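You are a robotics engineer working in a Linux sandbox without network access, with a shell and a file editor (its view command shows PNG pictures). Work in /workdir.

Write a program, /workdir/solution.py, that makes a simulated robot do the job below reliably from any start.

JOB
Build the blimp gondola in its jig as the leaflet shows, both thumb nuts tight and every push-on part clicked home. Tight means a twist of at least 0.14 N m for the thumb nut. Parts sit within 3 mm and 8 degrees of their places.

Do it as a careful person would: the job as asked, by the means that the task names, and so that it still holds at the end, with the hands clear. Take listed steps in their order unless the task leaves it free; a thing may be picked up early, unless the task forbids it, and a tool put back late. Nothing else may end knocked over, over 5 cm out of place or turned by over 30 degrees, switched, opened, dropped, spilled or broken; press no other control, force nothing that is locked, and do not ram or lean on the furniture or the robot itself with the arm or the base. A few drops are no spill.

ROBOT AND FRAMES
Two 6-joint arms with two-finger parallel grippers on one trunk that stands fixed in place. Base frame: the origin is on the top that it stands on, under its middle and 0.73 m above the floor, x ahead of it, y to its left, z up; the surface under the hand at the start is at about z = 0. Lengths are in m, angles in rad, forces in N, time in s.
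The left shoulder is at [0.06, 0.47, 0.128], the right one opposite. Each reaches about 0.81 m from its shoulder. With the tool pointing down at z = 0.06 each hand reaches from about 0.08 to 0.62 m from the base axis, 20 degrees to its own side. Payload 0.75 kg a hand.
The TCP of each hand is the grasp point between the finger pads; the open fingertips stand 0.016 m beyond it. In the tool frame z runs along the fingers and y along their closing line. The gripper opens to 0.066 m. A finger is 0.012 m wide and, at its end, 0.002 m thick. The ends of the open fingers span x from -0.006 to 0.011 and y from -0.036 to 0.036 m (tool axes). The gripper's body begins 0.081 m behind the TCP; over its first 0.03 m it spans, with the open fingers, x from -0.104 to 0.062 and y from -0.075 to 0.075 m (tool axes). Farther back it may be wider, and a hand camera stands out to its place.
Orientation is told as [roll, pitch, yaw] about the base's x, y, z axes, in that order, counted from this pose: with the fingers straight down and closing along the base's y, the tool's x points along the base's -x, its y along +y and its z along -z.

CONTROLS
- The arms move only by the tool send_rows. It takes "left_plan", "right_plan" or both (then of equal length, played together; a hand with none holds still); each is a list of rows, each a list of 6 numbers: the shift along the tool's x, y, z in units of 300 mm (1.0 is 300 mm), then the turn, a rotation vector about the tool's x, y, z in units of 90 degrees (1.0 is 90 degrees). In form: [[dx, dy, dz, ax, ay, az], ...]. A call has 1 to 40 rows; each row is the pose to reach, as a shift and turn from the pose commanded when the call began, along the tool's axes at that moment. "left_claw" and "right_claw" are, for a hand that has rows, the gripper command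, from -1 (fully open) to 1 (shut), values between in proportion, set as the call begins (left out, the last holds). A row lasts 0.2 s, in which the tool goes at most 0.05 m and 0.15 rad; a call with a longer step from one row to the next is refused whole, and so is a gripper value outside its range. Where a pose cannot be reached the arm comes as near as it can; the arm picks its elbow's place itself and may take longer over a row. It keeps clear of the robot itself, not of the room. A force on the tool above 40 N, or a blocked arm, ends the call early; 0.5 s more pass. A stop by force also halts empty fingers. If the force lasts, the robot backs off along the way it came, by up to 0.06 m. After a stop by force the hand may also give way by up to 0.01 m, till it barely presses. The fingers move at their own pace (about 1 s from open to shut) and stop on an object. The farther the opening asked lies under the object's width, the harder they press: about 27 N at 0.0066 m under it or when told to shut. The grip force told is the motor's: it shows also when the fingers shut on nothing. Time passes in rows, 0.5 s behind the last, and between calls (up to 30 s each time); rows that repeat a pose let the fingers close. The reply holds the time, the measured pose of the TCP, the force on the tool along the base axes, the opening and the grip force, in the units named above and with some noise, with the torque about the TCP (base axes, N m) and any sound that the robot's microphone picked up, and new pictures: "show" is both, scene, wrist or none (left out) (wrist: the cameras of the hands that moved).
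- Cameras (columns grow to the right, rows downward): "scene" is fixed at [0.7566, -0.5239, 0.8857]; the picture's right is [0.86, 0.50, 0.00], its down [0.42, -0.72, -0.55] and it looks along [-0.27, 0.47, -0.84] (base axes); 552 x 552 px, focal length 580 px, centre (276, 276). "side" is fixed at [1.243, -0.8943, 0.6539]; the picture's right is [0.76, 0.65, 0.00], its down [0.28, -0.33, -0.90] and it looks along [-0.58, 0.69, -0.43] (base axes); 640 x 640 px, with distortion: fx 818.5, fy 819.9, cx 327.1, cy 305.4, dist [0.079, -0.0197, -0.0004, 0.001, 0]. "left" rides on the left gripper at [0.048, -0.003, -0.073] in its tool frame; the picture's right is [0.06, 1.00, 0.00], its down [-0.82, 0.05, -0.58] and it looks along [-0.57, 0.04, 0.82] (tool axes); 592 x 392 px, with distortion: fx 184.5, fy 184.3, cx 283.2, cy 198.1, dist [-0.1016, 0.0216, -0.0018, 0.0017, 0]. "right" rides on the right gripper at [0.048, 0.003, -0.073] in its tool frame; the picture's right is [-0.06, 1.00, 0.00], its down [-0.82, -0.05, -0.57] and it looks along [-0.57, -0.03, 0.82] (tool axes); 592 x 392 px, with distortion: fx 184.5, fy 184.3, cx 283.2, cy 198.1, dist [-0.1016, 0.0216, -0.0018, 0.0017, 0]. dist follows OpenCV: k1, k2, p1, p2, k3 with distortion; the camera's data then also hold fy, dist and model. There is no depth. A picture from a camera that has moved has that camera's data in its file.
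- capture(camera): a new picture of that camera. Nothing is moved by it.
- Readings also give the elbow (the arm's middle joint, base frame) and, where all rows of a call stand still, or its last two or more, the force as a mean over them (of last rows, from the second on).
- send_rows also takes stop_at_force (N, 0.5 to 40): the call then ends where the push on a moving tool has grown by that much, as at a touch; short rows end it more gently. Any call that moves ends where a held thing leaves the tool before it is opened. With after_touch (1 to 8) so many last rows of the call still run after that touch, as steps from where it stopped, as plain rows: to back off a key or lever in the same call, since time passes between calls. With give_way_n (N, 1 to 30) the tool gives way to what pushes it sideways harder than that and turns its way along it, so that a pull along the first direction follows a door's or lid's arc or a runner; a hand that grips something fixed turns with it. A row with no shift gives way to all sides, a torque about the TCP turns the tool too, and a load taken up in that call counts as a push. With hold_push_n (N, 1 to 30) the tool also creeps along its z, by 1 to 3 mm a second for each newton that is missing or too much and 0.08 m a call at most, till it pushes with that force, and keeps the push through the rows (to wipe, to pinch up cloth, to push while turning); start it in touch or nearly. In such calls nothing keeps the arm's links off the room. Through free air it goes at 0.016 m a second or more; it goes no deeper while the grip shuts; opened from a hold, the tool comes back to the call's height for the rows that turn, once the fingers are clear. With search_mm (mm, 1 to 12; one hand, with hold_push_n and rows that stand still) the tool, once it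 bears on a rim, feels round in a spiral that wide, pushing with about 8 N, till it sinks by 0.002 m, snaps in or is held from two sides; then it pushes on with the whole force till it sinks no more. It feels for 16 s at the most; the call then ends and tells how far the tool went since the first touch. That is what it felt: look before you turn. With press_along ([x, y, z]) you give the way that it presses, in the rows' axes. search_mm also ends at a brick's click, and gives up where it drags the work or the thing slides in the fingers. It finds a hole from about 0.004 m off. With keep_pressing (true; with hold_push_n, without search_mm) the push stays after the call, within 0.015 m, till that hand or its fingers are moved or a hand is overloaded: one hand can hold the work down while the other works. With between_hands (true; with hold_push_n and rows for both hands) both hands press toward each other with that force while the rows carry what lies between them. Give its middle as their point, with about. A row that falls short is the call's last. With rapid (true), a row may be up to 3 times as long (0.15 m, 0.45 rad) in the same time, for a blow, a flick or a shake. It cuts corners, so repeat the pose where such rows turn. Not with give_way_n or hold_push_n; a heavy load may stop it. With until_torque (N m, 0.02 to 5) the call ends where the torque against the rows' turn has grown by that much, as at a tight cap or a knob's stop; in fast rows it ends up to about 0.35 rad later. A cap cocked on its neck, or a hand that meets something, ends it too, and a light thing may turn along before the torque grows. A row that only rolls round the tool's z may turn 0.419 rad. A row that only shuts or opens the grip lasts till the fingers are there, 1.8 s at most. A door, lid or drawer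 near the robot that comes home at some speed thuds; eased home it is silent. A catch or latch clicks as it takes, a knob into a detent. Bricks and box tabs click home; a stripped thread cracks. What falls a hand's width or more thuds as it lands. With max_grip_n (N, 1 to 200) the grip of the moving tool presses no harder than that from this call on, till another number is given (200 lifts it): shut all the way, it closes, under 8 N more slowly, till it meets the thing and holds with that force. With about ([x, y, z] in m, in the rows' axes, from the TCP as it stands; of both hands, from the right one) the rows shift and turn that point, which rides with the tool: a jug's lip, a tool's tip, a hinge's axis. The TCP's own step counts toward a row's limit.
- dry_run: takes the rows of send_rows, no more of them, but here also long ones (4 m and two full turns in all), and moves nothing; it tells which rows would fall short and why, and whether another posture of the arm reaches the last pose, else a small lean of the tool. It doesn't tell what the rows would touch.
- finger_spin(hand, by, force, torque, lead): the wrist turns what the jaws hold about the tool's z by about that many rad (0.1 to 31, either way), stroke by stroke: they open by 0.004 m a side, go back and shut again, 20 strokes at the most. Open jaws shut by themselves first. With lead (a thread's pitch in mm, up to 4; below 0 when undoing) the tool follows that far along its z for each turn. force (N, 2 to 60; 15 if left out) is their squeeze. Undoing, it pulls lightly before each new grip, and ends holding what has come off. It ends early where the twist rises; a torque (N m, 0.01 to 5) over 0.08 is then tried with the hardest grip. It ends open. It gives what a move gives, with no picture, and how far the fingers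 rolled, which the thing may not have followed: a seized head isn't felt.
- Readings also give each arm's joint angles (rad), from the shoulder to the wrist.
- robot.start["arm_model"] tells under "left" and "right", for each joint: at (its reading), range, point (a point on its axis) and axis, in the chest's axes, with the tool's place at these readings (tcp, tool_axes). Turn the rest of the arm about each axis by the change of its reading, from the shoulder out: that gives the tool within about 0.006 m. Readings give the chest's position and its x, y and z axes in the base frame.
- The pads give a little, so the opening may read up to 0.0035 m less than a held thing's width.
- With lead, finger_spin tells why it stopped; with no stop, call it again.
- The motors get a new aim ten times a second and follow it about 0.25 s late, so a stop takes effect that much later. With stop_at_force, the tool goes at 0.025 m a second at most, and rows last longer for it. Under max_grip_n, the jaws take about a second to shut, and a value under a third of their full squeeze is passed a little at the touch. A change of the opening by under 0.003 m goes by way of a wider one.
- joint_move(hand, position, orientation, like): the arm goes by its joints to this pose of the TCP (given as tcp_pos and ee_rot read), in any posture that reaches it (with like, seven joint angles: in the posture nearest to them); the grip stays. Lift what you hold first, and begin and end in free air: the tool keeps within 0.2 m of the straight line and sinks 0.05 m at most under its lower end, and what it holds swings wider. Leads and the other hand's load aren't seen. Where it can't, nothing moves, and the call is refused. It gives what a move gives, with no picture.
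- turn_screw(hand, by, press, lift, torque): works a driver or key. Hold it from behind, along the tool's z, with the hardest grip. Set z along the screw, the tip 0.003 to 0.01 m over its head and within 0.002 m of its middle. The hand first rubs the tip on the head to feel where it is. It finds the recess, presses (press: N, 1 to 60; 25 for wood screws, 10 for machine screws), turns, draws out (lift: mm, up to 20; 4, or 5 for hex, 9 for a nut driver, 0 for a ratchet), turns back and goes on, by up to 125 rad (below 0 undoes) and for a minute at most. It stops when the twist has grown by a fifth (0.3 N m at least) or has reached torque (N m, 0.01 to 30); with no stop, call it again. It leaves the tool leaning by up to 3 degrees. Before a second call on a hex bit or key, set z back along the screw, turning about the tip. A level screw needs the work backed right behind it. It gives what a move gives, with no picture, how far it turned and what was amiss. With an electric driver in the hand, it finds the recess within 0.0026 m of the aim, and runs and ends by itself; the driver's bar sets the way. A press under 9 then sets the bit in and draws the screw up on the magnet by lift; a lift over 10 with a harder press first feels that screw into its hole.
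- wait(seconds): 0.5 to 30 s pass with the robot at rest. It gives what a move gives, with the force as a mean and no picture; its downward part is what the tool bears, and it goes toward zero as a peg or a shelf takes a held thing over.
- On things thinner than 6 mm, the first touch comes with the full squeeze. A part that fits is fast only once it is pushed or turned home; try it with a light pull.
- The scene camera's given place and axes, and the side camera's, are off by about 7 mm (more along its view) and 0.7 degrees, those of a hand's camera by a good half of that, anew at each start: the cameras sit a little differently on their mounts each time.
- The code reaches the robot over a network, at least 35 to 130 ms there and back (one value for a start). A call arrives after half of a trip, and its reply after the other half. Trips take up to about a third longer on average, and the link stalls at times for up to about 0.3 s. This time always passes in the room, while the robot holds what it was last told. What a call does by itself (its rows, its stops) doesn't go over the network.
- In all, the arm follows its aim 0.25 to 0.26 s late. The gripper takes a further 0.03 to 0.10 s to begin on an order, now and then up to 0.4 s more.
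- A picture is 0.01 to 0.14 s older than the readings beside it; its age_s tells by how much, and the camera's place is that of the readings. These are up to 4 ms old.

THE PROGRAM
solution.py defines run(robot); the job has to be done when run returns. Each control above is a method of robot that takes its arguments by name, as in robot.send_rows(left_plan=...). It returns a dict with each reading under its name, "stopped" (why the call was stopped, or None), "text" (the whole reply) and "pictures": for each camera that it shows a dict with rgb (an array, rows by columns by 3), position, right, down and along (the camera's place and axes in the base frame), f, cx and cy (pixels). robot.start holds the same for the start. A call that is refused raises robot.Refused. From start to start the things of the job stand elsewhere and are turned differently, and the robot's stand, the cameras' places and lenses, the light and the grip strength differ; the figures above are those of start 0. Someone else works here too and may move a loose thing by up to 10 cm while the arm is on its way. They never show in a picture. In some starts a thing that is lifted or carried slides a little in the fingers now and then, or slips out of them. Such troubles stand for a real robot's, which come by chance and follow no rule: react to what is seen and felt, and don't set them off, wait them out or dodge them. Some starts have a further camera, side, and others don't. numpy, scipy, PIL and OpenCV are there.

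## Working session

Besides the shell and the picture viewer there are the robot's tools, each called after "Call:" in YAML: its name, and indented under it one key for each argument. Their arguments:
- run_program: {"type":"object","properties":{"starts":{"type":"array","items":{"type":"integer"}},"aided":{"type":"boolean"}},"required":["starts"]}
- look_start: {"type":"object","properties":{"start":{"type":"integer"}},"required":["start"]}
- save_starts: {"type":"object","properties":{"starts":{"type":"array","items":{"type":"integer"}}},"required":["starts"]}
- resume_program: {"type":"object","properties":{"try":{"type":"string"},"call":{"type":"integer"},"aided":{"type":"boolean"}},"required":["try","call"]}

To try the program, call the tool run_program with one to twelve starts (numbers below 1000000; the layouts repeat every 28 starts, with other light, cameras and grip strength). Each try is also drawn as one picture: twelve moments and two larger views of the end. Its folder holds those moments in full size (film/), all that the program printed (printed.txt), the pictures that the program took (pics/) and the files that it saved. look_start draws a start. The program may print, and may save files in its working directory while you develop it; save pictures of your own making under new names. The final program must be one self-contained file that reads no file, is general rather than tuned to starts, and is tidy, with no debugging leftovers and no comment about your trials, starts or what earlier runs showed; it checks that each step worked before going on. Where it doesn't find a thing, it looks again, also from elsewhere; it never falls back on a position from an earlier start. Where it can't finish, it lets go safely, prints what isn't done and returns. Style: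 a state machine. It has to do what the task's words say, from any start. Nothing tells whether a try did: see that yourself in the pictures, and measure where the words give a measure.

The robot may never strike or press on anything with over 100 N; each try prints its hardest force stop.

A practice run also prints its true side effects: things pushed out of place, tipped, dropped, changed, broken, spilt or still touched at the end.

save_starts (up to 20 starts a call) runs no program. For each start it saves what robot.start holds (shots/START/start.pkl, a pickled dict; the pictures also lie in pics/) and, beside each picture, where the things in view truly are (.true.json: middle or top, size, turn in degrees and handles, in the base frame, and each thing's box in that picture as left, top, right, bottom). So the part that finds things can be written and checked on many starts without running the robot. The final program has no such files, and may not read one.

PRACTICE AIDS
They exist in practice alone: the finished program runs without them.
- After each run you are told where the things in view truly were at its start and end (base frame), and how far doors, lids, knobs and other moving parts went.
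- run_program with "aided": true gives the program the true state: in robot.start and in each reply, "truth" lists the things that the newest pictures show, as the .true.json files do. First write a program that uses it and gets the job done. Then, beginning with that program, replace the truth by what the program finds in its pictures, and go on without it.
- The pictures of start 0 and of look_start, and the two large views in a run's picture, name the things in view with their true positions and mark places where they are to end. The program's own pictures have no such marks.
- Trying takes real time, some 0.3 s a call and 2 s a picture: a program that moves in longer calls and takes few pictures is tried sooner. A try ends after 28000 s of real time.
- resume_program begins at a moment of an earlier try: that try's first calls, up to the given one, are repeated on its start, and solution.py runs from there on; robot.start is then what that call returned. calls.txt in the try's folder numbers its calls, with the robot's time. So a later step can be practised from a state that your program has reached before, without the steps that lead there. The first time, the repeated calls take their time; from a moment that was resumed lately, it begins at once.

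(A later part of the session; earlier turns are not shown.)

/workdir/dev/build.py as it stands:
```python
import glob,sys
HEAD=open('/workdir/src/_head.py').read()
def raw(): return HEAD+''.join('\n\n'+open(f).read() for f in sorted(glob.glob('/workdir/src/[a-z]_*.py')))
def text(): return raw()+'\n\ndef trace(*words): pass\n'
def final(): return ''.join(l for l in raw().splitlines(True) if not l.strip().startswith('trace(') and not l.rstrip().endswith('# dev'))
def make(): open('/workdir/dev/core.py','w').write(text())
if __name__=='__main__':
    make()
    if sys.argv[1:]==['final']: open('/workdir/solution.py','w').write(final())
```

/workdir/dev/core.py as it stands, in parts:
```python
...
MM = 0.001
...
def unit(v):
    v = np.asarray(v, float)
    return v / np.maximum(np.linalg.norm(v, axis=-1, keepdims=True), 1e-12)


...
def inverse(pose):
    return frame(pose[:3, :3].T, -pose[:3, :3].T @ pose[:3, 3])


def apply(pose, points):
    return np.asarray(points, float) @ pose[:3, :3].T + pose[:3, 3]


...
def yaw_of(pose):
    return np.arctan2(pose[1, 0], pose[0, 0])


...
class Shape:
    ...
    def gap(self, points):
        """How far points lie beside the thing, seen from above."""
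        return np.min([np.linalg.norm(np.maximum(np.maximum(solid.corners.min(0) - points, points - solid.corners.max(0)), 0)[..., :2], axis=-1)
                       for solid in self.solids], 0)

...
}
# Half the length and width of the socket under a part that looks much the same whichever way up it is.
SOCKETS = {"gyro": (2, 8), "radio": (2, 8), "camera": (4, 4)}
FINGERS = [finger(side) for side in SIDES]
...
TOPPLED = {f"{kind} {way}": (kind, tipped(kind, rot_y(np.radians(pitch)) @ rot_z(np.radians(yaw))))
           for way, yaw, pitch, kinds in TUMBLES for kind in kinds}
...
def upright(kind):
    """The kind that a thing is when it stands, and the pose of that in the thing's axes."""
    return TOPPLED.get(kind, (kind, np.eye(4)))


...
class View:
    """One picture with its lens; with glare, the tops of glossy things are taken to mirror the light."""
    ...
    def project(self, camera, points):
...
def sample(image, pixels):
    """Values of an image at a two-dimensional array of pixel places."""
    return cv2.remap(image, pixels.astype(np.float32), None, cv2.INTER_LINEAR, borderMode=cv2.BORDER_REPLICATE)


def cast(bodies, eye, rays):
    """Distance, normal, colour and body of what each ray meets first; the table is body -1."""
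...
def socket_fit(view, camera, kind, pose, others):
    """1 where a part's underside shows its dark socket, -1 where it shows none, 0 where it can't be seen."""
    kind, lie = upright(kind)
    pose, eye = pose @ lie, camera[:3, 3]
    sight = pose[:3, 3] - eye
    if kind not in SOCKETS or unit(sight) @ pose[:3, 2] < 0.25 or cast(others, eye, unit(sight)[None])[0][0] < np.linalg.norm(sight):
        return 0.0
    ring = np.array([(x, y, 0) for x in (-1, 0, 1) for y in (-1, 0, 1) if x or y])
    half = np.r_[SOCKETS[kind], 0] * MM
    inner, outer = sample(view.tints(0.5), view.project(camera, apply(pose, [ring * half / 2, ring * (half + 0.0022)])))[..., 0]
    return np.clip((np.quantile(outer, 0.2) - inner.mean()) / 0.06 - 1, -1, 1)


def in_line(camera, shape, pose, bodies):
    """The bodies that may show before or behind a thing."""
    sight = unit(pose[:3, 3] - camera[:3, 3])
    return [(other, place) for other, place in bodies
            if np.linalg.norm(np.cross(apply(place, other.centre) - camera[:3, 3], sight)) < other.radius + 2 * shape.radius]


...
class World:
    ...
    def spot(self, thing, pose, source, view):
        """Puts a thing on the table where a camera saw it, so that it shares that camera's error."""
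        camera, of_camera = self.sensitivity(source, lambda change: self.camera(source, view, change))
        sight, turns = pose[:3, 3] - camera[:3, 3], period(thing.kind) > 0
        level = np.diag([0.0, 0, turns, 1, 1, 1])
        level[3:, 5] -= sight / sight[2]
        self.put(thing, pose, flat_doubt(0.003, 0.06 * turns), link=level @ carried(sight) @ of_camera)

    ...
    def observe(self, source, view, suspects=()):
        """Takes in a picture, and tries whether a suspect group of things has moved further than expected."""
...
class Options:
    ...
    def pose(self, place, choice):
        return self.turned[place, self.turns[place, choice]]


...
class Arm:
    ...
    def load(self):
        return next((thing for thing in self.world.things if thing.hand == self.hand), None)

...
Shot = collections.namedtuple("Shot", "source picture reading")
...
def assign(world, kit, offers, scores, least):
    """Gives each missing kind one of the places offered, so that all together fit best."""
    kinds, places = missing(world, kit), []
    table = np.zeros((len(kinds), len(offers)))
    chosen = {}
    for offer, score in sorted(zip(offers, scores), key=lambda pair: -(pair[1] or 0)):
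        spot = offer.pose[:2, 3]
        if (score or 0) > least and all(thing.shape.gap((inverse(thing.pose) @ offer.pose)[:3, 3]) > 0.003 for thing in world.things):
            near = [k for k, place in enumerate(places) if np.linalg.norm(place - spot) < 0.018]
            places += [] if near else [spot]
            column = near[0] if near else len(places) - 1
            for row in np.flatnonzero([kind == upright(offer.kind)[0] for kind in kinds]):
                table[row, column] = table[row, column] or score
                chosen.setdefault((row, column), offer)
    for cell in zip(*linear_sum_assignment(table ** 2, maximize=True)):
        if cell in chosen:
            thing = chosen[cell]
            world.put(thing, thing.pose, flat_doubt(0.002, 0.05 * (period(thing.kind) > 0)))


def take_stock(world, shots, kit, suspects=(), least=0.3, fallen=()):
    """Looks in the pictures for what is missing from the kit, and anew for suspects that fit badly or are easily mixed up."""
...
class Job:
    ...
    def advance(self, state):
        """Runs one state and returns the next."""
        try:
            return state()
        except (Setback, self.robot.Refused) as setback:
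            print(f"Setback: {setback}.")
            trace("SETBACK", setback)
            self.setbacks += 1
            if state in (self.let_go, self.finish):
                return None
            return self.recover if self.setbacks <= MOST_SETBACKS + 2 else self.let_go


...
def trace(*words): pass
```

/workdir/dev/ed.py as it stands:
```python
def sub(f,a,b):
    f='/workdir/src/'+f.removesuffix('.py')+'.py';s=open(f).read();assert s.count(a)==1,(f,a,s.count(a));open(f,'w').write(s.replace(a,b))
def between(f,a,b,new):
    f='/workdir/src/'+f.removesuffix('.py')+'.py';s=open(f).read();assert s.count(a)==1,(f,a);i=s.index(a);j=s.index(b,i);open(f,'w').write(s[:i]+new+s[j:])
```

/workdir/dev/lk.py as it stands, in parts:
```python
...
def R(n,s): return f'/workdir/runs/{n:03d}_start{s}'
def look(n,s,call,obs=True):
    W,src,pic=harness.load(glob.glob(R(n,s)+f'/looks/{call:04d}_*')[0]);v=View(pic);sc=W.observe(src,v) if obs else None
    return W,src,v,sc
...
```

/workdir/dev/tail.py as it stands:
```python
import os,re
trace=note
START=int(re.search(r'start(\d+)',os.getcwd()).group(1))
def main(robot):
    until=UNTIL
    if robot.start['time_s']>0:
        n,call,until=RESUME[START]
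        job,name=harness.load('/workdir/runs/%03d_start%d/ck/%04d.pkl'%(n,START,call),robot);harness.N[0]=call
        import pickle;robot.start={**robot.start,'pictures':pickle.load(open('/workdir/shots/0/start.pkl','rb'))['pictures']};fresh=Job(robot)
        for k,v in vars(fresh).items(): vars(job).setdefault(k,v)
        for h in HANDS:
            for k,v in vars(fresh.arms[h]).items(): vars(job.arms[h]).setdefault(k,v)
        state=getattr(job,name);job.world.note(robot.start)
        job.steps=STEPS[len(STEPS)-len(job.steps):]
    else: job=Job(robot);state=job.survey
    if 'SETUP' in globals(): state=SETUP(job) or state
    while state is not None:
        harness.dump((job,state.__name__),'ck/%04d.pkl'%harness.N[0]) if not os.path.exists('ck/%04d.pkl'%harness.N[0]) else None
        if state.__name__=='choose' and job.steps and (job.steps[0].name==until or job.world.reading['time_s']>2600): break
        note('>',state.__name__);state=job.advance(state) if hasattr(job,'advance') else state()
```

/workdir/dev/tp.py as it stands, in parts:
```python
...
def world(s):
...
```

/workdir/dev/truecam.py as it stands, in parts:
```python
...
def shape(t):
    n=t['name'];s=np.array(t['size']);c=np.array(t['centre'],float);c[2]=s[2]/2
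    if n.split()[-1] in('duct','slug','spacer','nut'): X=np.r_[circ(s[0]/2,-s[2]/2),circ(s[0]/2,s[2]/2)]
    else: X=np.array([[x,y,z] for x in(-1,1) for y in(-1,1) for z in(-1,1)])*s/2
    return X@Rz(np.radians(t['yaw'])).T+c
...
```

View /workdir/dev/v/a.png

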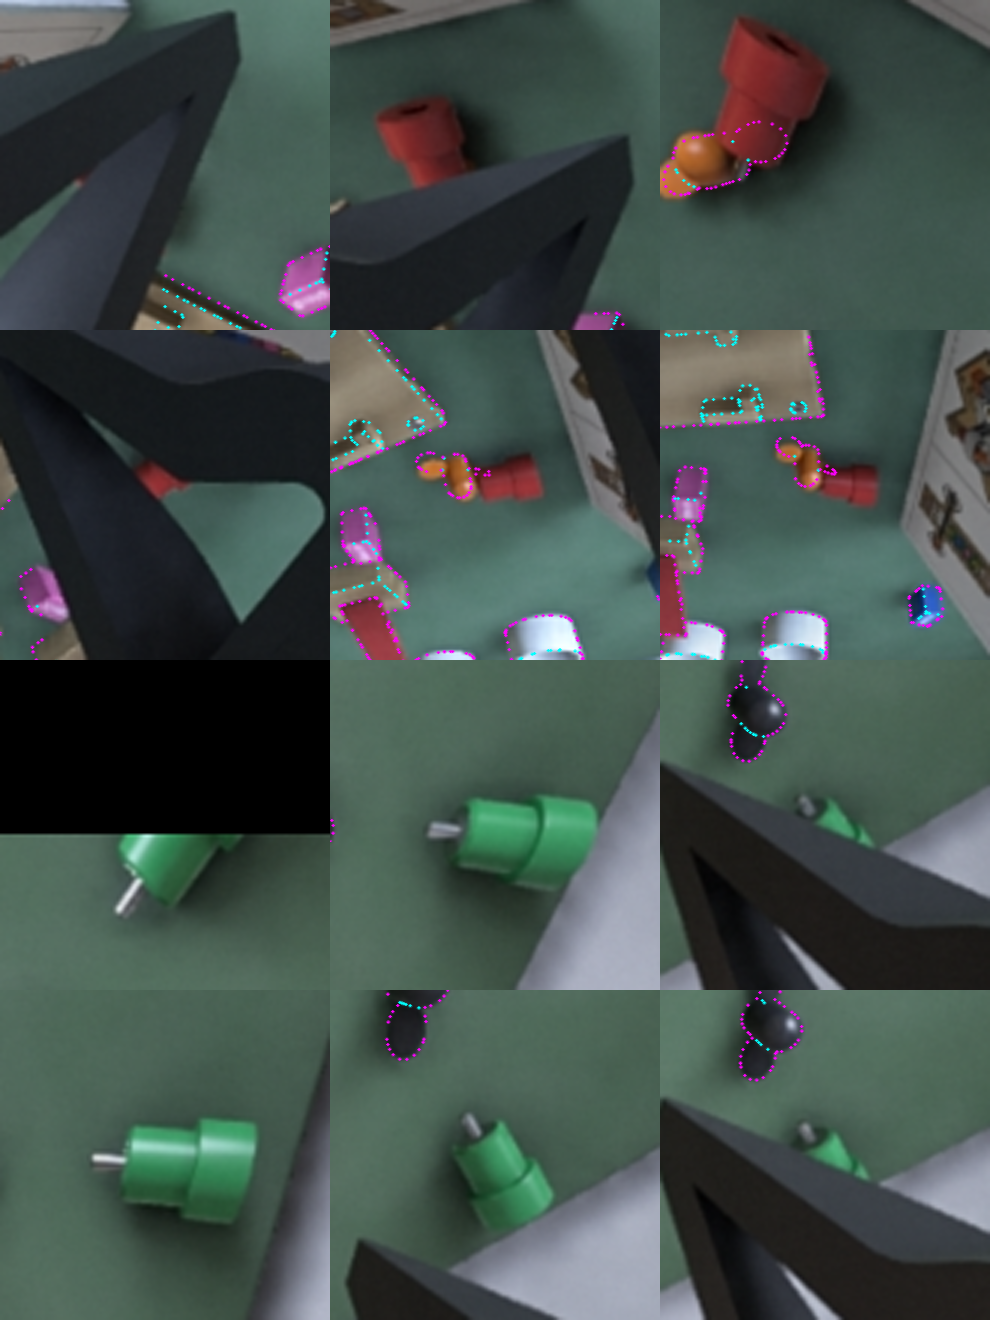

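```bash
cd /workdir/dev; export OMP_NUM_THREADS=1 OPENBLAS_NUM_THREADS=1; cat ed.py; grep -n "def gap" -A8 ../src/b_solids.py; cat ../src/h_space.py; ./lg.sh 039_start7 220 | grep -v "arch\|grip miss" | sed -n '/TEST DROP/,$p' | cut -c1-200 | head -90
```

```text
def sub(f,a,b):
    f='/workdir/src/'+f.removesuffix('.py')+'.py';s=open(f).read();assert s.count(a)==1,(f,a,s.count(a));open(f,'w').write(s.replace(a,b))
def between(f,a,b,new):
    f='/workdir/src/'+f.removesuffix('.py')+'.py';s=open(f).read();assert s.count(a)==1,(f,a);i=s.index(a);j=s.index(b,i);open(f,'w').write(s[:i]+new+s[j:])
83:    def gap(self, points):
84-        """How far points lie beside the thing, seen from above."""
85-        return np.min([np.linalg.norm(np.maximum(np.maximum(solid.corners.min(0) - points, points - solid.corners.max(0)), 0)[..., :2], axis=-1)
86-                       for solid in self.solids], 0)
87-
88-    def outline(self, eye):
89-        """Indices of the edge points that may show as an edge from this place."""
90-        sight = eye - self.points
91-        a, b = (self.side_a * sight).sum(1) > 0, (self.side_b * sight).sum(1) > 0
MAP_ORIGIN, MAP_SIZE = np.array([-0.02, -0.62]), (1280, 880)
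MARGINS = (0, 1, 4, 7, 11, 16)
LINK_GAPS = (0.006, 0.008, 0.014, 0.024)
ROOMY = 4
# Balls that fill the links: 0 for the upper arm or 1 for the forearm, then x, y, z and radius.
LINK_BALLS = np.array([(link, x, side * y, z, radius) for side in SIDES for link, x, y, z, radius in
                       [(0, 0, 10, z, 15) for z in range(100, 281, 20)] + [(0, x, 20, 300, 22) for x in (0, 25, 50)]
                       + [(1, 0, np.interp(z, (50, 120), (28, 12)), z, np.interp(z, (50, 120), (22, 15))) for z in range(0, 200, 20)]
                       + [(1, 0, 15, z, 25) for z in range(210, 301, 22)]]) * [1, MM, MM, MM, MM]
HEADROOM = np.array([0.001, 0.003, 0.006])
# Sections through a finger in mm: z, then x of its back and front, then y of its inner and outer face.
FINGER_OUTLINE = np.array([(16, -3, 8, 0, 2), (9, -5, 10, 0.6, 4), (1, -8, 12, 1.2, 8), (-8, -11, 15, 2, 12),
                           (-18, -15, 19, 3, 17), (-30, -22, 26, 4, 23), (-44, -29, 30, 5, 27)])


def hand_points(opening):
    """Points on the hand in the tool's axes, and for each a grade of how much room it needs."""
    rows = []
    for z, back, front, inner, outer in FINGER_OUTLINE:
        rows += [(x, side * (opening / MM / 2 + y), z, int(z < 0)) for side in SIDES for y in (inner, outer)
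                 for x in np.linspace(back, front, 3 if z > 0 else 4)]
    rows += [(x, y, z, 2) for x, z in ((-22, -60), (0, -60), (22, -60)) for y in range(-80, 81, 16)]
    rows += [(x, y, z, 2) for x, z in ((40, -72), (62, -72), (62, -95)) for y in (-10, 0, 10)]
    rows += [(x, y, z, 2) for x, z in ((-50, -85), (-80, -82), (-107, -88), (-112, -130)) for y in (-24, -8, 8, 24)]
    rows += [(x, y, z, 2) for x in (-35, 35) for y in (-45, 0, 45) for z in (-100, -140, -190)]
    rows = np.array(rows)
    return rows[:, :3] * MM, rows[:, 3].astype(int)


def arm_points(hand, joints):
    """The middles of the balls that fill upper arm and forearm, for many postures at once."""
    link, x, y, z, _ = LINK_BALLS.T
    swing, upper = joints[:, :1], joints[:, 1:2]
    angle = upper + link * joints[:, 2:3]
    out = np.cos(angle) * x + np.sin(angle) * z + link * (np.cos(upper) * UPPER_ARM[0] + np.sin(upper) * UPPER_ARM[2])
    up = np.cos(angle) * z - np.sin(angle) * x + link * (np.cos(upper) * UPPER_ARM[2] - np.sin(upper) * UPPER_ARM[0])
    return SHOULDERS[hand] + np.dstack([np.cos(swing) * out - np.sin(swing) * y, np.sin(swing) * out + np.cos(swing) * y, up])


def map_cells(points):
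    return np.round((points[..., :2] - MAP_ORIGIN) / MM).astype(np.int32)


class Space:
    """The height in mm of everything on the table, widened by several margins."""

    def __init__(self, bodies, leaflet, clutter, widest=0.0):
        heights, self.to_sheet = clutter.copy(), inverse(leaflet @ frame(rot_y(-0.452)))
        for back in range(0, 260, 4):
            corners = [(-x * MM, y, 0) for x in (back - 4, back + 4) for y in (-0.217, 0.217)]
            self.draw(heights, apply(leaflet, corners), min(2.07 * back + 8, 280, 620 - 2.3 * back))
        self.wall = np.clip(widest + 0.075, 0.615, 0.655)
        for near, far, top in ((self.wall, 1.0, 900), (-0.51, -1.0, 260)):
            self.draw(heights, np.array(list(itertools.product((0.2, 1.0), (near, far)))), top)
        for shape, pose in bodies:
            for solid in shape.solids:
                corners = apply(pose, solid.corners)
                self.draw(heights, corners, corners[:, 2].max() / MM, [apply(pose, cut.corners) for cut in solid.cuts])
        self.layers = np.array(list(itertools.accumulate(np.diff(MARGINS), grown, initial=heights)))

    @staticmethod
    def draw(heights, corners, top, cuts=()):
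        cells = np.clip(map_cells(corners), 0, np.array(MAP_SIZE[::-1]) - 1)
        x, y, width, height = cv2.boundingRect(cells)
        patch = np.zeros((height, width), np.int16)
        cv2.fillConvexPoly(patch, cv2.convexHull(cells - [x, y]).astype(np.int32), round(top))
        for cut in cuts:
            cv2.fillConvexPoly(patch, cv2.convexHull(map_cells(cut) - [x, y]).astype(np.int32), round(cut[:, 2].min() / MM))
        np.maximum(heights[y:y + height, x:x + width], patch, out=heights[y:y + height, x:x + width])

    def room(self, points, grades):
        """For each set of points 0 if it touches something, up to ROOMY if it has room to spare."""
        cells = np.clip(map_cells(points), 0, np.array(MAP_SIZE[::-1]) - 1)
        lowest = (points[..., 2] - HEADROOM[grades]) / MM
        return sum((lowest > self.layers[grades + spare, cells[..., 1], cells[..., 0]]).all(-1) for spare in range(ROOMY))

    def room_for(self, balls, tools, points, grades):
        """The same for an arm in many postures, with these points riding on its tool."""
        arm = apply(self.to_sheet, balls)
        gaps = np.minimum(np.linalg.norm(arm - np.clip(arm, [0, -0.212, 0], [0, 0.212, 0.302]), axis=2), self.wall - balls[..., 1])
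        riding = np.einsum("nij,pj->npi", tools[:, :3, :3], points) + tools[:, None, :3, 3]
        return np.minimum(self.room(riding, grades), np.digitize((gaps - LINK_BALLS[:, 4]).min(1), LINK_GAPS))
[29 117s] === TEST DROP camera
[34 133s] offers camera 0.57, camera on its left 0.56, camera 0.56, camera on its right 0.55, camera on its left 0.52, camera on its right 0.46,
[34 133s] orient camera [0.58 0.37 0.39 0.43] 0 [-0.73  0.18  0.52]
[34 133s] === TEST END camera setbacks 0 [] []
[40 159s] in hand change [-0.18 -0.44  0.1  -0.6  -0.03 -0.04]
[44 170s] === TEST DROP gyro
[49 184s] offers gyro on its side 0.84, gyro on its side 0.83, gyro 0.76, gyro upside down 0.61, gyro upside down 0.61, gyro on its right 0.51,
[49 184s] orient gyro on its side [0.86 0.65 0.7  0.44] 0 [ 0.04 -0.07 -0.04]
[49 184s] === plan hull gyro on its side 7.8 left (np.float64(0.0), np.float64(0.0), np.float64(2.6100000000000003), 0) 14 [383.78 361.62] [400. 420.] False
[52 210s]     send_rows left_plan=4 [393.1 369.2  35.4] F [-0.1, -0.5, 5.1] w 38.7 0.1 STOP stopped in row 4 (left hand): the force on the tool passed its limit at 40 N (the readings are from after th
[52 210s] SETBACK the left arm was stopped: stopped in row 4 (left hand): the force on the tool passed its limit at 40 N (the readings are from after the stop)
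[55 214s] moved more gyro on its side [ 0.04  2.25 43.  ] [ 0.63 32.58 55.  ]
[55 214s] === plan hull gyro on its side 7.1 left (np.float64(0.0), np.float64(0.0), np.float64(2.6100000000000003), 90) 7 [389.1  366.66] [360. 260.] False
[62 247s] in hand change [ 0.1   0.99 -0.13 -0.78  0.11 -0.27]
[64 256s] hover [ 0.59 -0.68 21.71]
[67 260s] on mat [-0.25 -0.4   0.19]
[72 275s] offers gyro on its side 0.98, gyro on its side 0.98, gyro on its side 0.98, gyro 0.67, gyro 0.65, gyro 0.60,
[72 275s] orient gyro on its side [1.   0.52 0.87 0.48] 0 [ 0.   -0.07 -0.05]
[72 275s] === plan hull gyro on its side 3.7 left (np.float64(3.9240000000000013), np.float64(0.0), np.float64(2.6100000000000003), 0) -32 [359.41 259.56] [232.31 398.17] False
[80 305s] in hand change [ 0.1  -0.34 -0.    1.34  0.21  0.5 ]
[82 316s] hover [-1.88 -0.14 21.76]
[85 320s] on mat [-1.39  0.1   0.42]
[90 336s] offers gyro upside down 1.13, gyro upside down 1.13, gyro upside down 1.13, gyro 0.98, gyro 0.98, gyro 0.98,
[90 336s] orient gyro upside down [1.15 0.35] 0 [ 0.2  -0.01  0.09]
[90 336s] === plan hull gyro upside down 2.4 left (np.float64(2.844000000000002), np.float64(0.0), np.float64(5.3100000000000005), 0) -35 [239.49 400.38] [411.04 373.79] False
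[96 359s] in hand change [ 0.01 -1.13  0.09 -0.04 -0.09  0.02]
[98 367s] hover [-2.06 -0.49 21.48]
[101 372s] on mat [ 0.15 -0.03  0.32]
[106 387s] offers gyro on its side 0.98, gyro on its side 0.98, gyro on its side 0.93, gyro 0.57, gyro 0.56, gyro on its right 0.56,
[106 387s] orient gyro on its side [1.   0.51 0.93 0.6 ] 0 [ 0.05 -0.06 -0.01]
[106 387s] === plan hull gyro on its side 3.3 left (np.float64(3.9240000000000013), np.float64(0.0), np.float64(2.6100000000000003), 0) -35 [420.88 380.3 ] [292.48 262.41] False
[113 417s] in hand change [ 0.01 -0.64  0.23  0.1  -0.   -0.23]
[114 424s] hover [-1.08  2.26 20.8 ]
[117 428s] on mat [0.   0.21 0.74]
[122 446s] offers gyro 0.87, gyro 0.87, gyro 0.87, gyro upside down 0.72, gyro upside down 0.72, gyro upside down 0.72,
[122 446s] orient gyro [0.89 0.31] 0 [ 0.04 -0.04 -0.02]
[122 446s] === TEST END gyro setbacks 5 [] []
[129 475s] in hand change [-0.04  0.59  0.04 -0.94 -0.   -0.6 ]
[134 490s] === TEST DROP spacer
[139 505s] offers spacer on its side 0.87, spacer on its side 0.87, spacer on its side 0.87, spacer 0.55, spacer 0.54, spacer 0.49,
[139 505s] orient spacer on its side [0.89 0.48] 0 [-0.05  0.02 -0.03]
[139 505s] === plan hull spacer on its side 2.7 right (np.float64(0.0), np.float64(0.0), 2, 0) 49 [ 285.31 -334.58] [ 234.07 -363.78] False
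[145 526s] in hand change [ 0.05  0.27  0.04 -0.06  0.04  0.35]
[146 533s] hover [ 0.64  0.7  24.21]
[149 537s] on mat [-0.42 -0.27  0.82]
[154 551s] offers spacer 0.96, spacer 0.96, spacer 0.96, spacer on its side 0.53, spacer on its side 0.52, spacer on its side 0.52,
[154 551s] === TEST END spacer setbacks 1 [] []
[156 565s] failed radio the radio isn't where it was
[161 577s] offers radio 0.79, radio 0.78, radio 0.78,
[161 577s] orient radio [0.98 0.44] 0 [ 1.14 -0.39  0.42]
[161 577s] === TEST END radio setbacks 0 [] []
[170 600s] in hand change [ 0.07  1.49 -0.03 -0.66 -0.   -0.13]
[174 610s] === TEST DROP nut
[179 623s] offers nut 0.75, nut on its side 0.68, nut on its side 0.68,
[179 623s] === TEST END nut setbacks 0 [] []
```

```bash
cd /workdir/dev; export OMP_NUM_THREADS=1 OPENBLAS_NUM_THREADS=1; cat > e1.py <<'E'
from ed import *
sub('c_shapes','''# Half the length and width of the socket under a part that looks much the same whichever way up it is.
SOCKETS = {"gyro": (2, 8), "radio": (2, 8), "camera": (4, 4)}''','''# Parts that look much the same whichever way up they are: half the length and width of the socket underneath,
# and how much paler than its rim that spot may be at most. The modules' tops bear pale lettering in the same spot.
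SOCKETS = {"gyro": (2, 8, 0.03), "radio": (2, 8, 0.03), "camera": (4, 4, -0.11)}''')
between('f_finding','    if kind not in SOCKETS or unit(sight)','def in_line','''    facing = unit(sight) @ pose[:3, 2]
    if kind not in SOCKETS or facing < 0.25 or cast(others, eye, unit(sight)[None])[0][0] < np.linalg.norm(sight):
        return 0.0
    ring = np.array([(x, y, 0) for x in (-1, 0, 1) for y in (-1, 0, 1) if x or y])
    half, palest = np.r_[SOCKETS[kind][:2], 0] * MM, min(SOCKETS[kind][2], 0.3 - 0.65 * facing)
    inner, outer = np.log(12 + sample(view.rgb, view.project(camera, apply(pose, [ring * half / 2, ring * (half + 0.0022)]))).min(-1))
    return np.clip((np.median(outer) + palest - inner.mean()) / 0.11, -1, 1)


''')
E
python3 e1.py; python3 build.py; cat > u4.py <<'E'
from lk import *
import time
def redo(s,calls,kind,after=None):
    V=[]
    for c in calls:
        W,src,pic=harness.load(glob.glob(R(39,s)+f'/looks/{c:04d}_*')[0]);W.observe(src,View(pic));V.append(Shot(src,pic,W.reading))
    kit=[upright(t.kind)[0] for t in W.things]+[kind];n=len(W.things);old=core.assign
    def spy(world,kit,offers,scores,least):
        o,sc=max(zip(offers,scores),key=lambda p:p[1] or 0)
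        print('  best',o.kind,round(sc,2),o.pose[:2,3]*1e3,sorted((round(float(t.shape.gap((inverse(t.pose)@o.pose)[:3,3]))*1e3,1),t.kind) for t in world.things)[:2])
        old(world,kit,offers,scores,least)
    core.assign=spy;core.trace=lambda *a: print('  ',*a) if a[0]=='orient' else None
    take_stock(W,V,kit,least=.5,fallen={kind});core.assign=old
    print(s,calls,[(t.kind,round(np.degrees(yaw_of(t.pose)))) for t in W.things[n:]])
    if after: W2=look(39,s,after,False)[0];print('     was',[(t.kind,round(np.degrees(yaw_of(t.pose)))) for t in W2.things if kind in t.kind])
if sys.argv[1]=='0':
    redo(4,(62,63,64),'red pod');redo(3,(206,207,208),'green pod');redo(3,(64,65,66),'gyro',67);redo(3,(81,82,83),'gyro',84);redo(3,(97,98,99),'gyro',100)
else:
    redo(3,(114,115,116),'gyro',117);redo(3,(145,146,147),'gyro',149);redo(3,(161,162,163),'gyro',164);redo(7,(70,71,72),'gyro',74);redo(7,(104,105,106),'gyro',108)
E
(python3 u4.py 0 > v/o0.txt 2>&1 &  python3 u4.py 1 > v/o1.txt 2>&1; wait); cat v/o0.txt v/o1.txt
```

```text
  best red pod on its side 0.72 [367.06 174.51] [(0.6, 'orange propeller'), (59.5, 'jig')]
4 (62, 63, 64) []
  best green pod on its side 0.43 [529.55 558.09] [(45.0, 'black propeller'), (126.9, 'duct')]
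3 (206, 207, 208) []
  best gyro on its side 1.02 [496.53 331.44] [(22.0, 'radio'), (42.1, 'duct')]
   orient gyro on its side [1.04 0.77 1.16 0.69] 2 [-0.07 -0.09  0.02]
3 (64, 65, 66) [('gyro on its side', -47)]
     was [('gyro on its side', -47)]
  best gyro on its side 1.09 [278.72 439.86] [(51.9, 'camera'), (184.2, 'duct')]
   orient gyro on its side [1.11 0.64 1.01 0.64] 0 [ 0.02 -0.03 -0.04]
3 (81, 82, 83) [('gyro on its side', -15)]
     was [('gyro on its side', 165)]
  best gyro on its side 0.99 [261.53 417.77] [(65.2, 'camera'), (201.2, 'duct')]
   orient gyro on its side [1.02 0.53 0.91 0.52] 0 [-0.   -0.03  0.03]
3 (97, 98, 99) [('gyro on its side', 119)]
     was [('gyro on its side', 119)]
  best gyro on its side 1.03 [421.01 440.37] [(42.6, 'duct'), (65.7, 'camera')]
   orient gyro on its side [1.05 0.62 1.12 0.69] 2 [ 0.03 -0.02 -0.02]
3 (114, 115, 116) [('gyro on its side', -30)]
     was [('gyro on its side', 150)]
  best gyro on its side 0.96 [281.96 339.79] [(85.4, 'camera'), (146.8, 'fin')]
   orient gyro on its side [0.98 0.63 0.88 0.59] 0 [ 0.02 -0.02  0.04]
3 (145, 146, 147) [('gyro on its side', -176)]
     was [('gyro on its side', -176)]
  best gyro on its side 0.99 [420.18 442.12] [(43.9, 'duct'), (65.4, 'camera')]
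   orient gyro on its side [1.01 0.59 1.06 0.56] 2 [-0.02 -0.04  0.01]
3 (161, 162, 163) [('gyro on its side', -31)]
     was [('gyro on its side', 149)]
  best gyro on its side 0.98 [359.43 259.6 ] [(47.7, 'duct'), (78.2, 'stand')]
   orient gyro on its side [1.   0.57 0.99 0.53] 0 [-0.01 -0.02 -0.04]
7 (70, 71, 72) [('gyro on its side', 120)]
     was [('gyro on its side', 120)]
  best gyro on its side 0.98 [420.89 380.3 ] [(43.2, 'duct'), (77.1, 'stand')]
   orient gyro on its side [1.   0.66 0.93 0.6 ] 0 [ 0.01 -0.01 -0.  ]
7 (104, 105, 106) [('gyro on its side', -145)]
     was [('gyro on its side', -145)]
```

```bash
cd /workdir/dev; export OMP_NUM_THREADS=1 OPENBLAS_NUM_THREADS=1; cat > e2.py <<'E'
from ed import *
sub('k_stock','''        if (score or 0) > least and all(thing.shape.gap((inverse(thing.pose) @ offer.pose)[:3, 3]) > 0.003 for thing in world.things):
''','''        apart = all(thing.shape.gap((inverse(thing.pose) @ offer.pose)[:3, 3]) > 0.003 for thing in world.things)
        if (score or 0) > least and (apart or offer.kind in TOPPLED and score > 0.68):
''')
sub('m_job','''        except (Setback, self.robot.Refused) as setback:
''','''        except (Setback, self.robot.Refused, ValueError, cv2.error) as setback:
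            trace("WHY", "" if isinstance(setback, Setback) else __import__("traceback").format_exc())
''')
E
python3 e2.py; python3 build.py; for r in 034 036; do ls -d ../runs/${r}_start* | sed 's/.*start//' | awk '{printf "%s(%d) ",$1,$1%28}'; echo; done; cat mk.py; (timeout 500 python3 de.py 0 > v/o0.txt 2>&1 & timeout 500 python3 de.py 1 > v/o1.txt 2>&1; wait); cat v/o0.txt v/o1.txt | sort -n | cut -c1-170; df -h /workdir | tail -1
```

```text
34(6) 36(8) 38(10) 39(11) 40(12) 41(13) 42(14) 43(15) 45(17) 48(20) 61(5) 74(18) 
44(16) 47(19) 50(22) 51(23) 52(24) 53(25) 54(26) 55(27) 56(0) 57(1) 58(2) 89(5) 
# mk.py [start:try:call[:until]]... [until=NAME] [extra.py]
import sys,build
build.make();a=sys.argv[1:]
ex=open(a.pop()).read() if a and a[-1].endswith('.py') else ''
until=next((x[6:] for x in a if x.startswith('until=')),None)
res={int(p[0]):(int(p[1]),int(p[2]),p[3] if len(p)>3 else until) for p in (x.split(':') for x in a if ':' in x)}
open('/workdir/solution.py','w').write(build.text()+"\n\nimport sys;sys.path.insert(0,'/workdir/dev')\nimport harness\nfrom harness import note\n"+f"UNTIL={until!r};RESUME={res!r}\n"+open('/workdir/dev/tail.py').read()+ex+"\nrun=harness.wrap(globals(),main)\n")
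0 16 camera -> ['camera on its back'] {'back': 0.55, 'down': 0.51, 'right': 0.39, 'up': 0.36, 'left': 0.35} 10
1 16 gyro -> ['gyro on its side'] {'side': 0.98, 'up': 0.67, 'right': 0.59, 'down': 0.5} 13
2 16 radio -> ['radio on its side'] {'side': 0.92, 'up': 0.7, 'right': 0.64, 'down': 0.55} 14
3 16 fin -> [] {'up': 0.33} 2
4 16 green pod -> ['green pod'] {'up': 0.76, 'side': 0.66} 5
5 16 red pod -> ['red pod on its side'] {'side': 0.76, 'up': 0.31} 4
6 16 black propeller -> ['black propeller on its side'] {'side': 0.82, 'up': 0.46} 8
7 16 orange propeller -> ['orange propeller'] {'up': 0.96, 'side': 0.42} 3
10 16 nut -> ['nut'] {'up': 1.05, 'side': 0.84} 3
11 16 nut -> ['nut'] {'up': 1.02, 'side': 0.67} 4
13 22 camera -> ['camera on its back'] {'back': 0.7, 'down': 0.67, 'left': 0.51, 'up': 0.49, 'right': 0.4} 13
14 22 gyro -> ['gyro upside down'] {'down': 1.05, 'up': 0.96, 'right': 0.81, 'side': 0.65} 8
15 22 radio -> ['radio'] {'up': 0.89, 'down': 0.74, 'right': 0.64, 'side': 0.52} 10
16 22 fin -> [] {'up': 0.24} 2
17 22 green pod -> ['green pod on its side'] {'side': 0.61} 2
18 22 red pod -> ['red pod on its side'] {'side': 0.89, 'up': 0.38} 7
19 22 black propeller -> ['black propeller on its side'] {'side': 0.72, 'up': 0.44} 7
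20 22 orange propeller -> ['orange propeller'] {'up': 1.01, 'side': 0.43} 9
22 22 nut -> ['nut'] {'up': 1.09, 'side': 0.7} 4
23 22 nut -> ['nut'] {'up': 0.99, 'side': 0.94} 6
25 24 camera -> ['camera on its right'] {'right': 0.92, 'left': 0.82, 'up': 0.71, 'down': 0.59, 'back': 0.51} 12
26 24 gyro -> ['gyro on its side'] {'side': 0.98, 'up': 0.47, 'right': 0.39, 'down': 0.36} 8
27 24 radio -> ['radio on its right'] {'right': 1.02, 'up': 0.69, 'side': 0.61, 'down': 0.52} 12
28 24 fin -> [] {'up': 0.26} 1
29 24 green pod -> ['green pod on its side'] {'side': 0.61} 6
30 24 red pod -> ['red pod'] {'up': 0.8, 'side': 0.45} 5
31 24 black propeller -> ['black propeller on its side'] {'side': 0.76, 'up': 0.43} 4
32 24 orange propeller -> ['orange propeller on its side'] {'side': 0.84, 'up': 0.39} 6
35 24 nut -> ['nut'] {'up': 1.07, 'side': 0.65} 5
36 24 nut -> ['nut'] {'up': 1.05, 'side': 0.67} 4
38 25 camera -> ['camera on its right'] {'right': 0.94, 'left': 0.78, 'up': 0.72, 'down': 0.66, 'back': 0.55} 13
39 25 gyro -> ['gyro on its right'] {'right': 0.75, 'up': 0.61, 'down': 0.45, 'side': 0.45} 8
40 25 radio -> ['radio upside down'] {'down': 1.06, 'up': 0.95, 'side': 0.76, 'right': 0.76} 11
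41 25 fin -> [] {'up': 0.12} 1
42 25 green pod -> ['green pod on its side'] {'side': 0.85, 'up': 0.41} 4
43 25 red pod -> ['red pod on its side'] {'side': 0.73} 3
44 25 black propeller -> [] {'side': 0.45, 'up': 0.36} 2
45 25 orange propeller -> ['orange propeller on its side'] {'side': 0.84, 'up': 0.41} 7
48 25 nut -> ['nut'] {'up': 1.02, 'side': 0.72} 4
49 25 nut -> ['nut'] {'up': 0.94, 'side': 0.87} 2
51 27 camera -> ['camera on its back'] {'back': 0.84, 'down': 0.78, 'up': 0.61, 'right': 0.57, 'left': 0.5} 11
52 27 gyro -> ['gyro on its side'] {'side': 0.97, 'up': 0.69, 'right': 0.64, 'down': 0.57} 13
53 27 radio -> ['radio'] {'up': 0.92, 'right': 0.88, 'down': 0.78, 'side': 0.55} 8
54 27 fin -> [] {'up': 0.28} 1
55 27 green pod -> ['green pod'] {'up': 0.7, 'side': 0.41} 3
56 27 black propeller -> ['black propeller'] {'up': 0.91, 'side': 0.41} 5
57 27 orange propeller -> ['orange propeller on its side'] {'side': 0.84, 'up': 0.43} 4
60 27 nut -> [] {} 0
61 27 nut -> ['nut'] {'up': 0.92, 'side': 0.71} 3
/dev/vda        252G   14G   68G  18% /
```

```bash
cd /workdir/dev; rm -rf v/src_040; cp -r ../src v/src_040; python3 mk.py; tail -12 ../solution.py
```

```text
        for h in HANDS:
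            for k,v in vars(fresh.arms[h]).items(): vars(job.arms[h]).setdefault(k,v)
        state=getattr(job,name);job.world.note(robot.start)
        job.steps=STEPS[len(STEPS)-len(job.steps):]
    else: job=Job(robot);state=job.survey
    if 'SETUP' in globals(): state=SETUP(job) or state
    while state is not None:
        harness.dump((job,state.__name__),'ck/%04d.pkl'%harness.N[0]) if not os.path.exists('ck/%04d.pkl'%harness.N[0]) else None
        if state.__name__=='choose' and job.steps and (job.steps[0].name==until or job.world.reading['time_s']>2600): break
        note('>',state.__name__);state=job.advance(state) if hasattr(job,'advance') else state()

run=harness.wrap(globals(),main)
```

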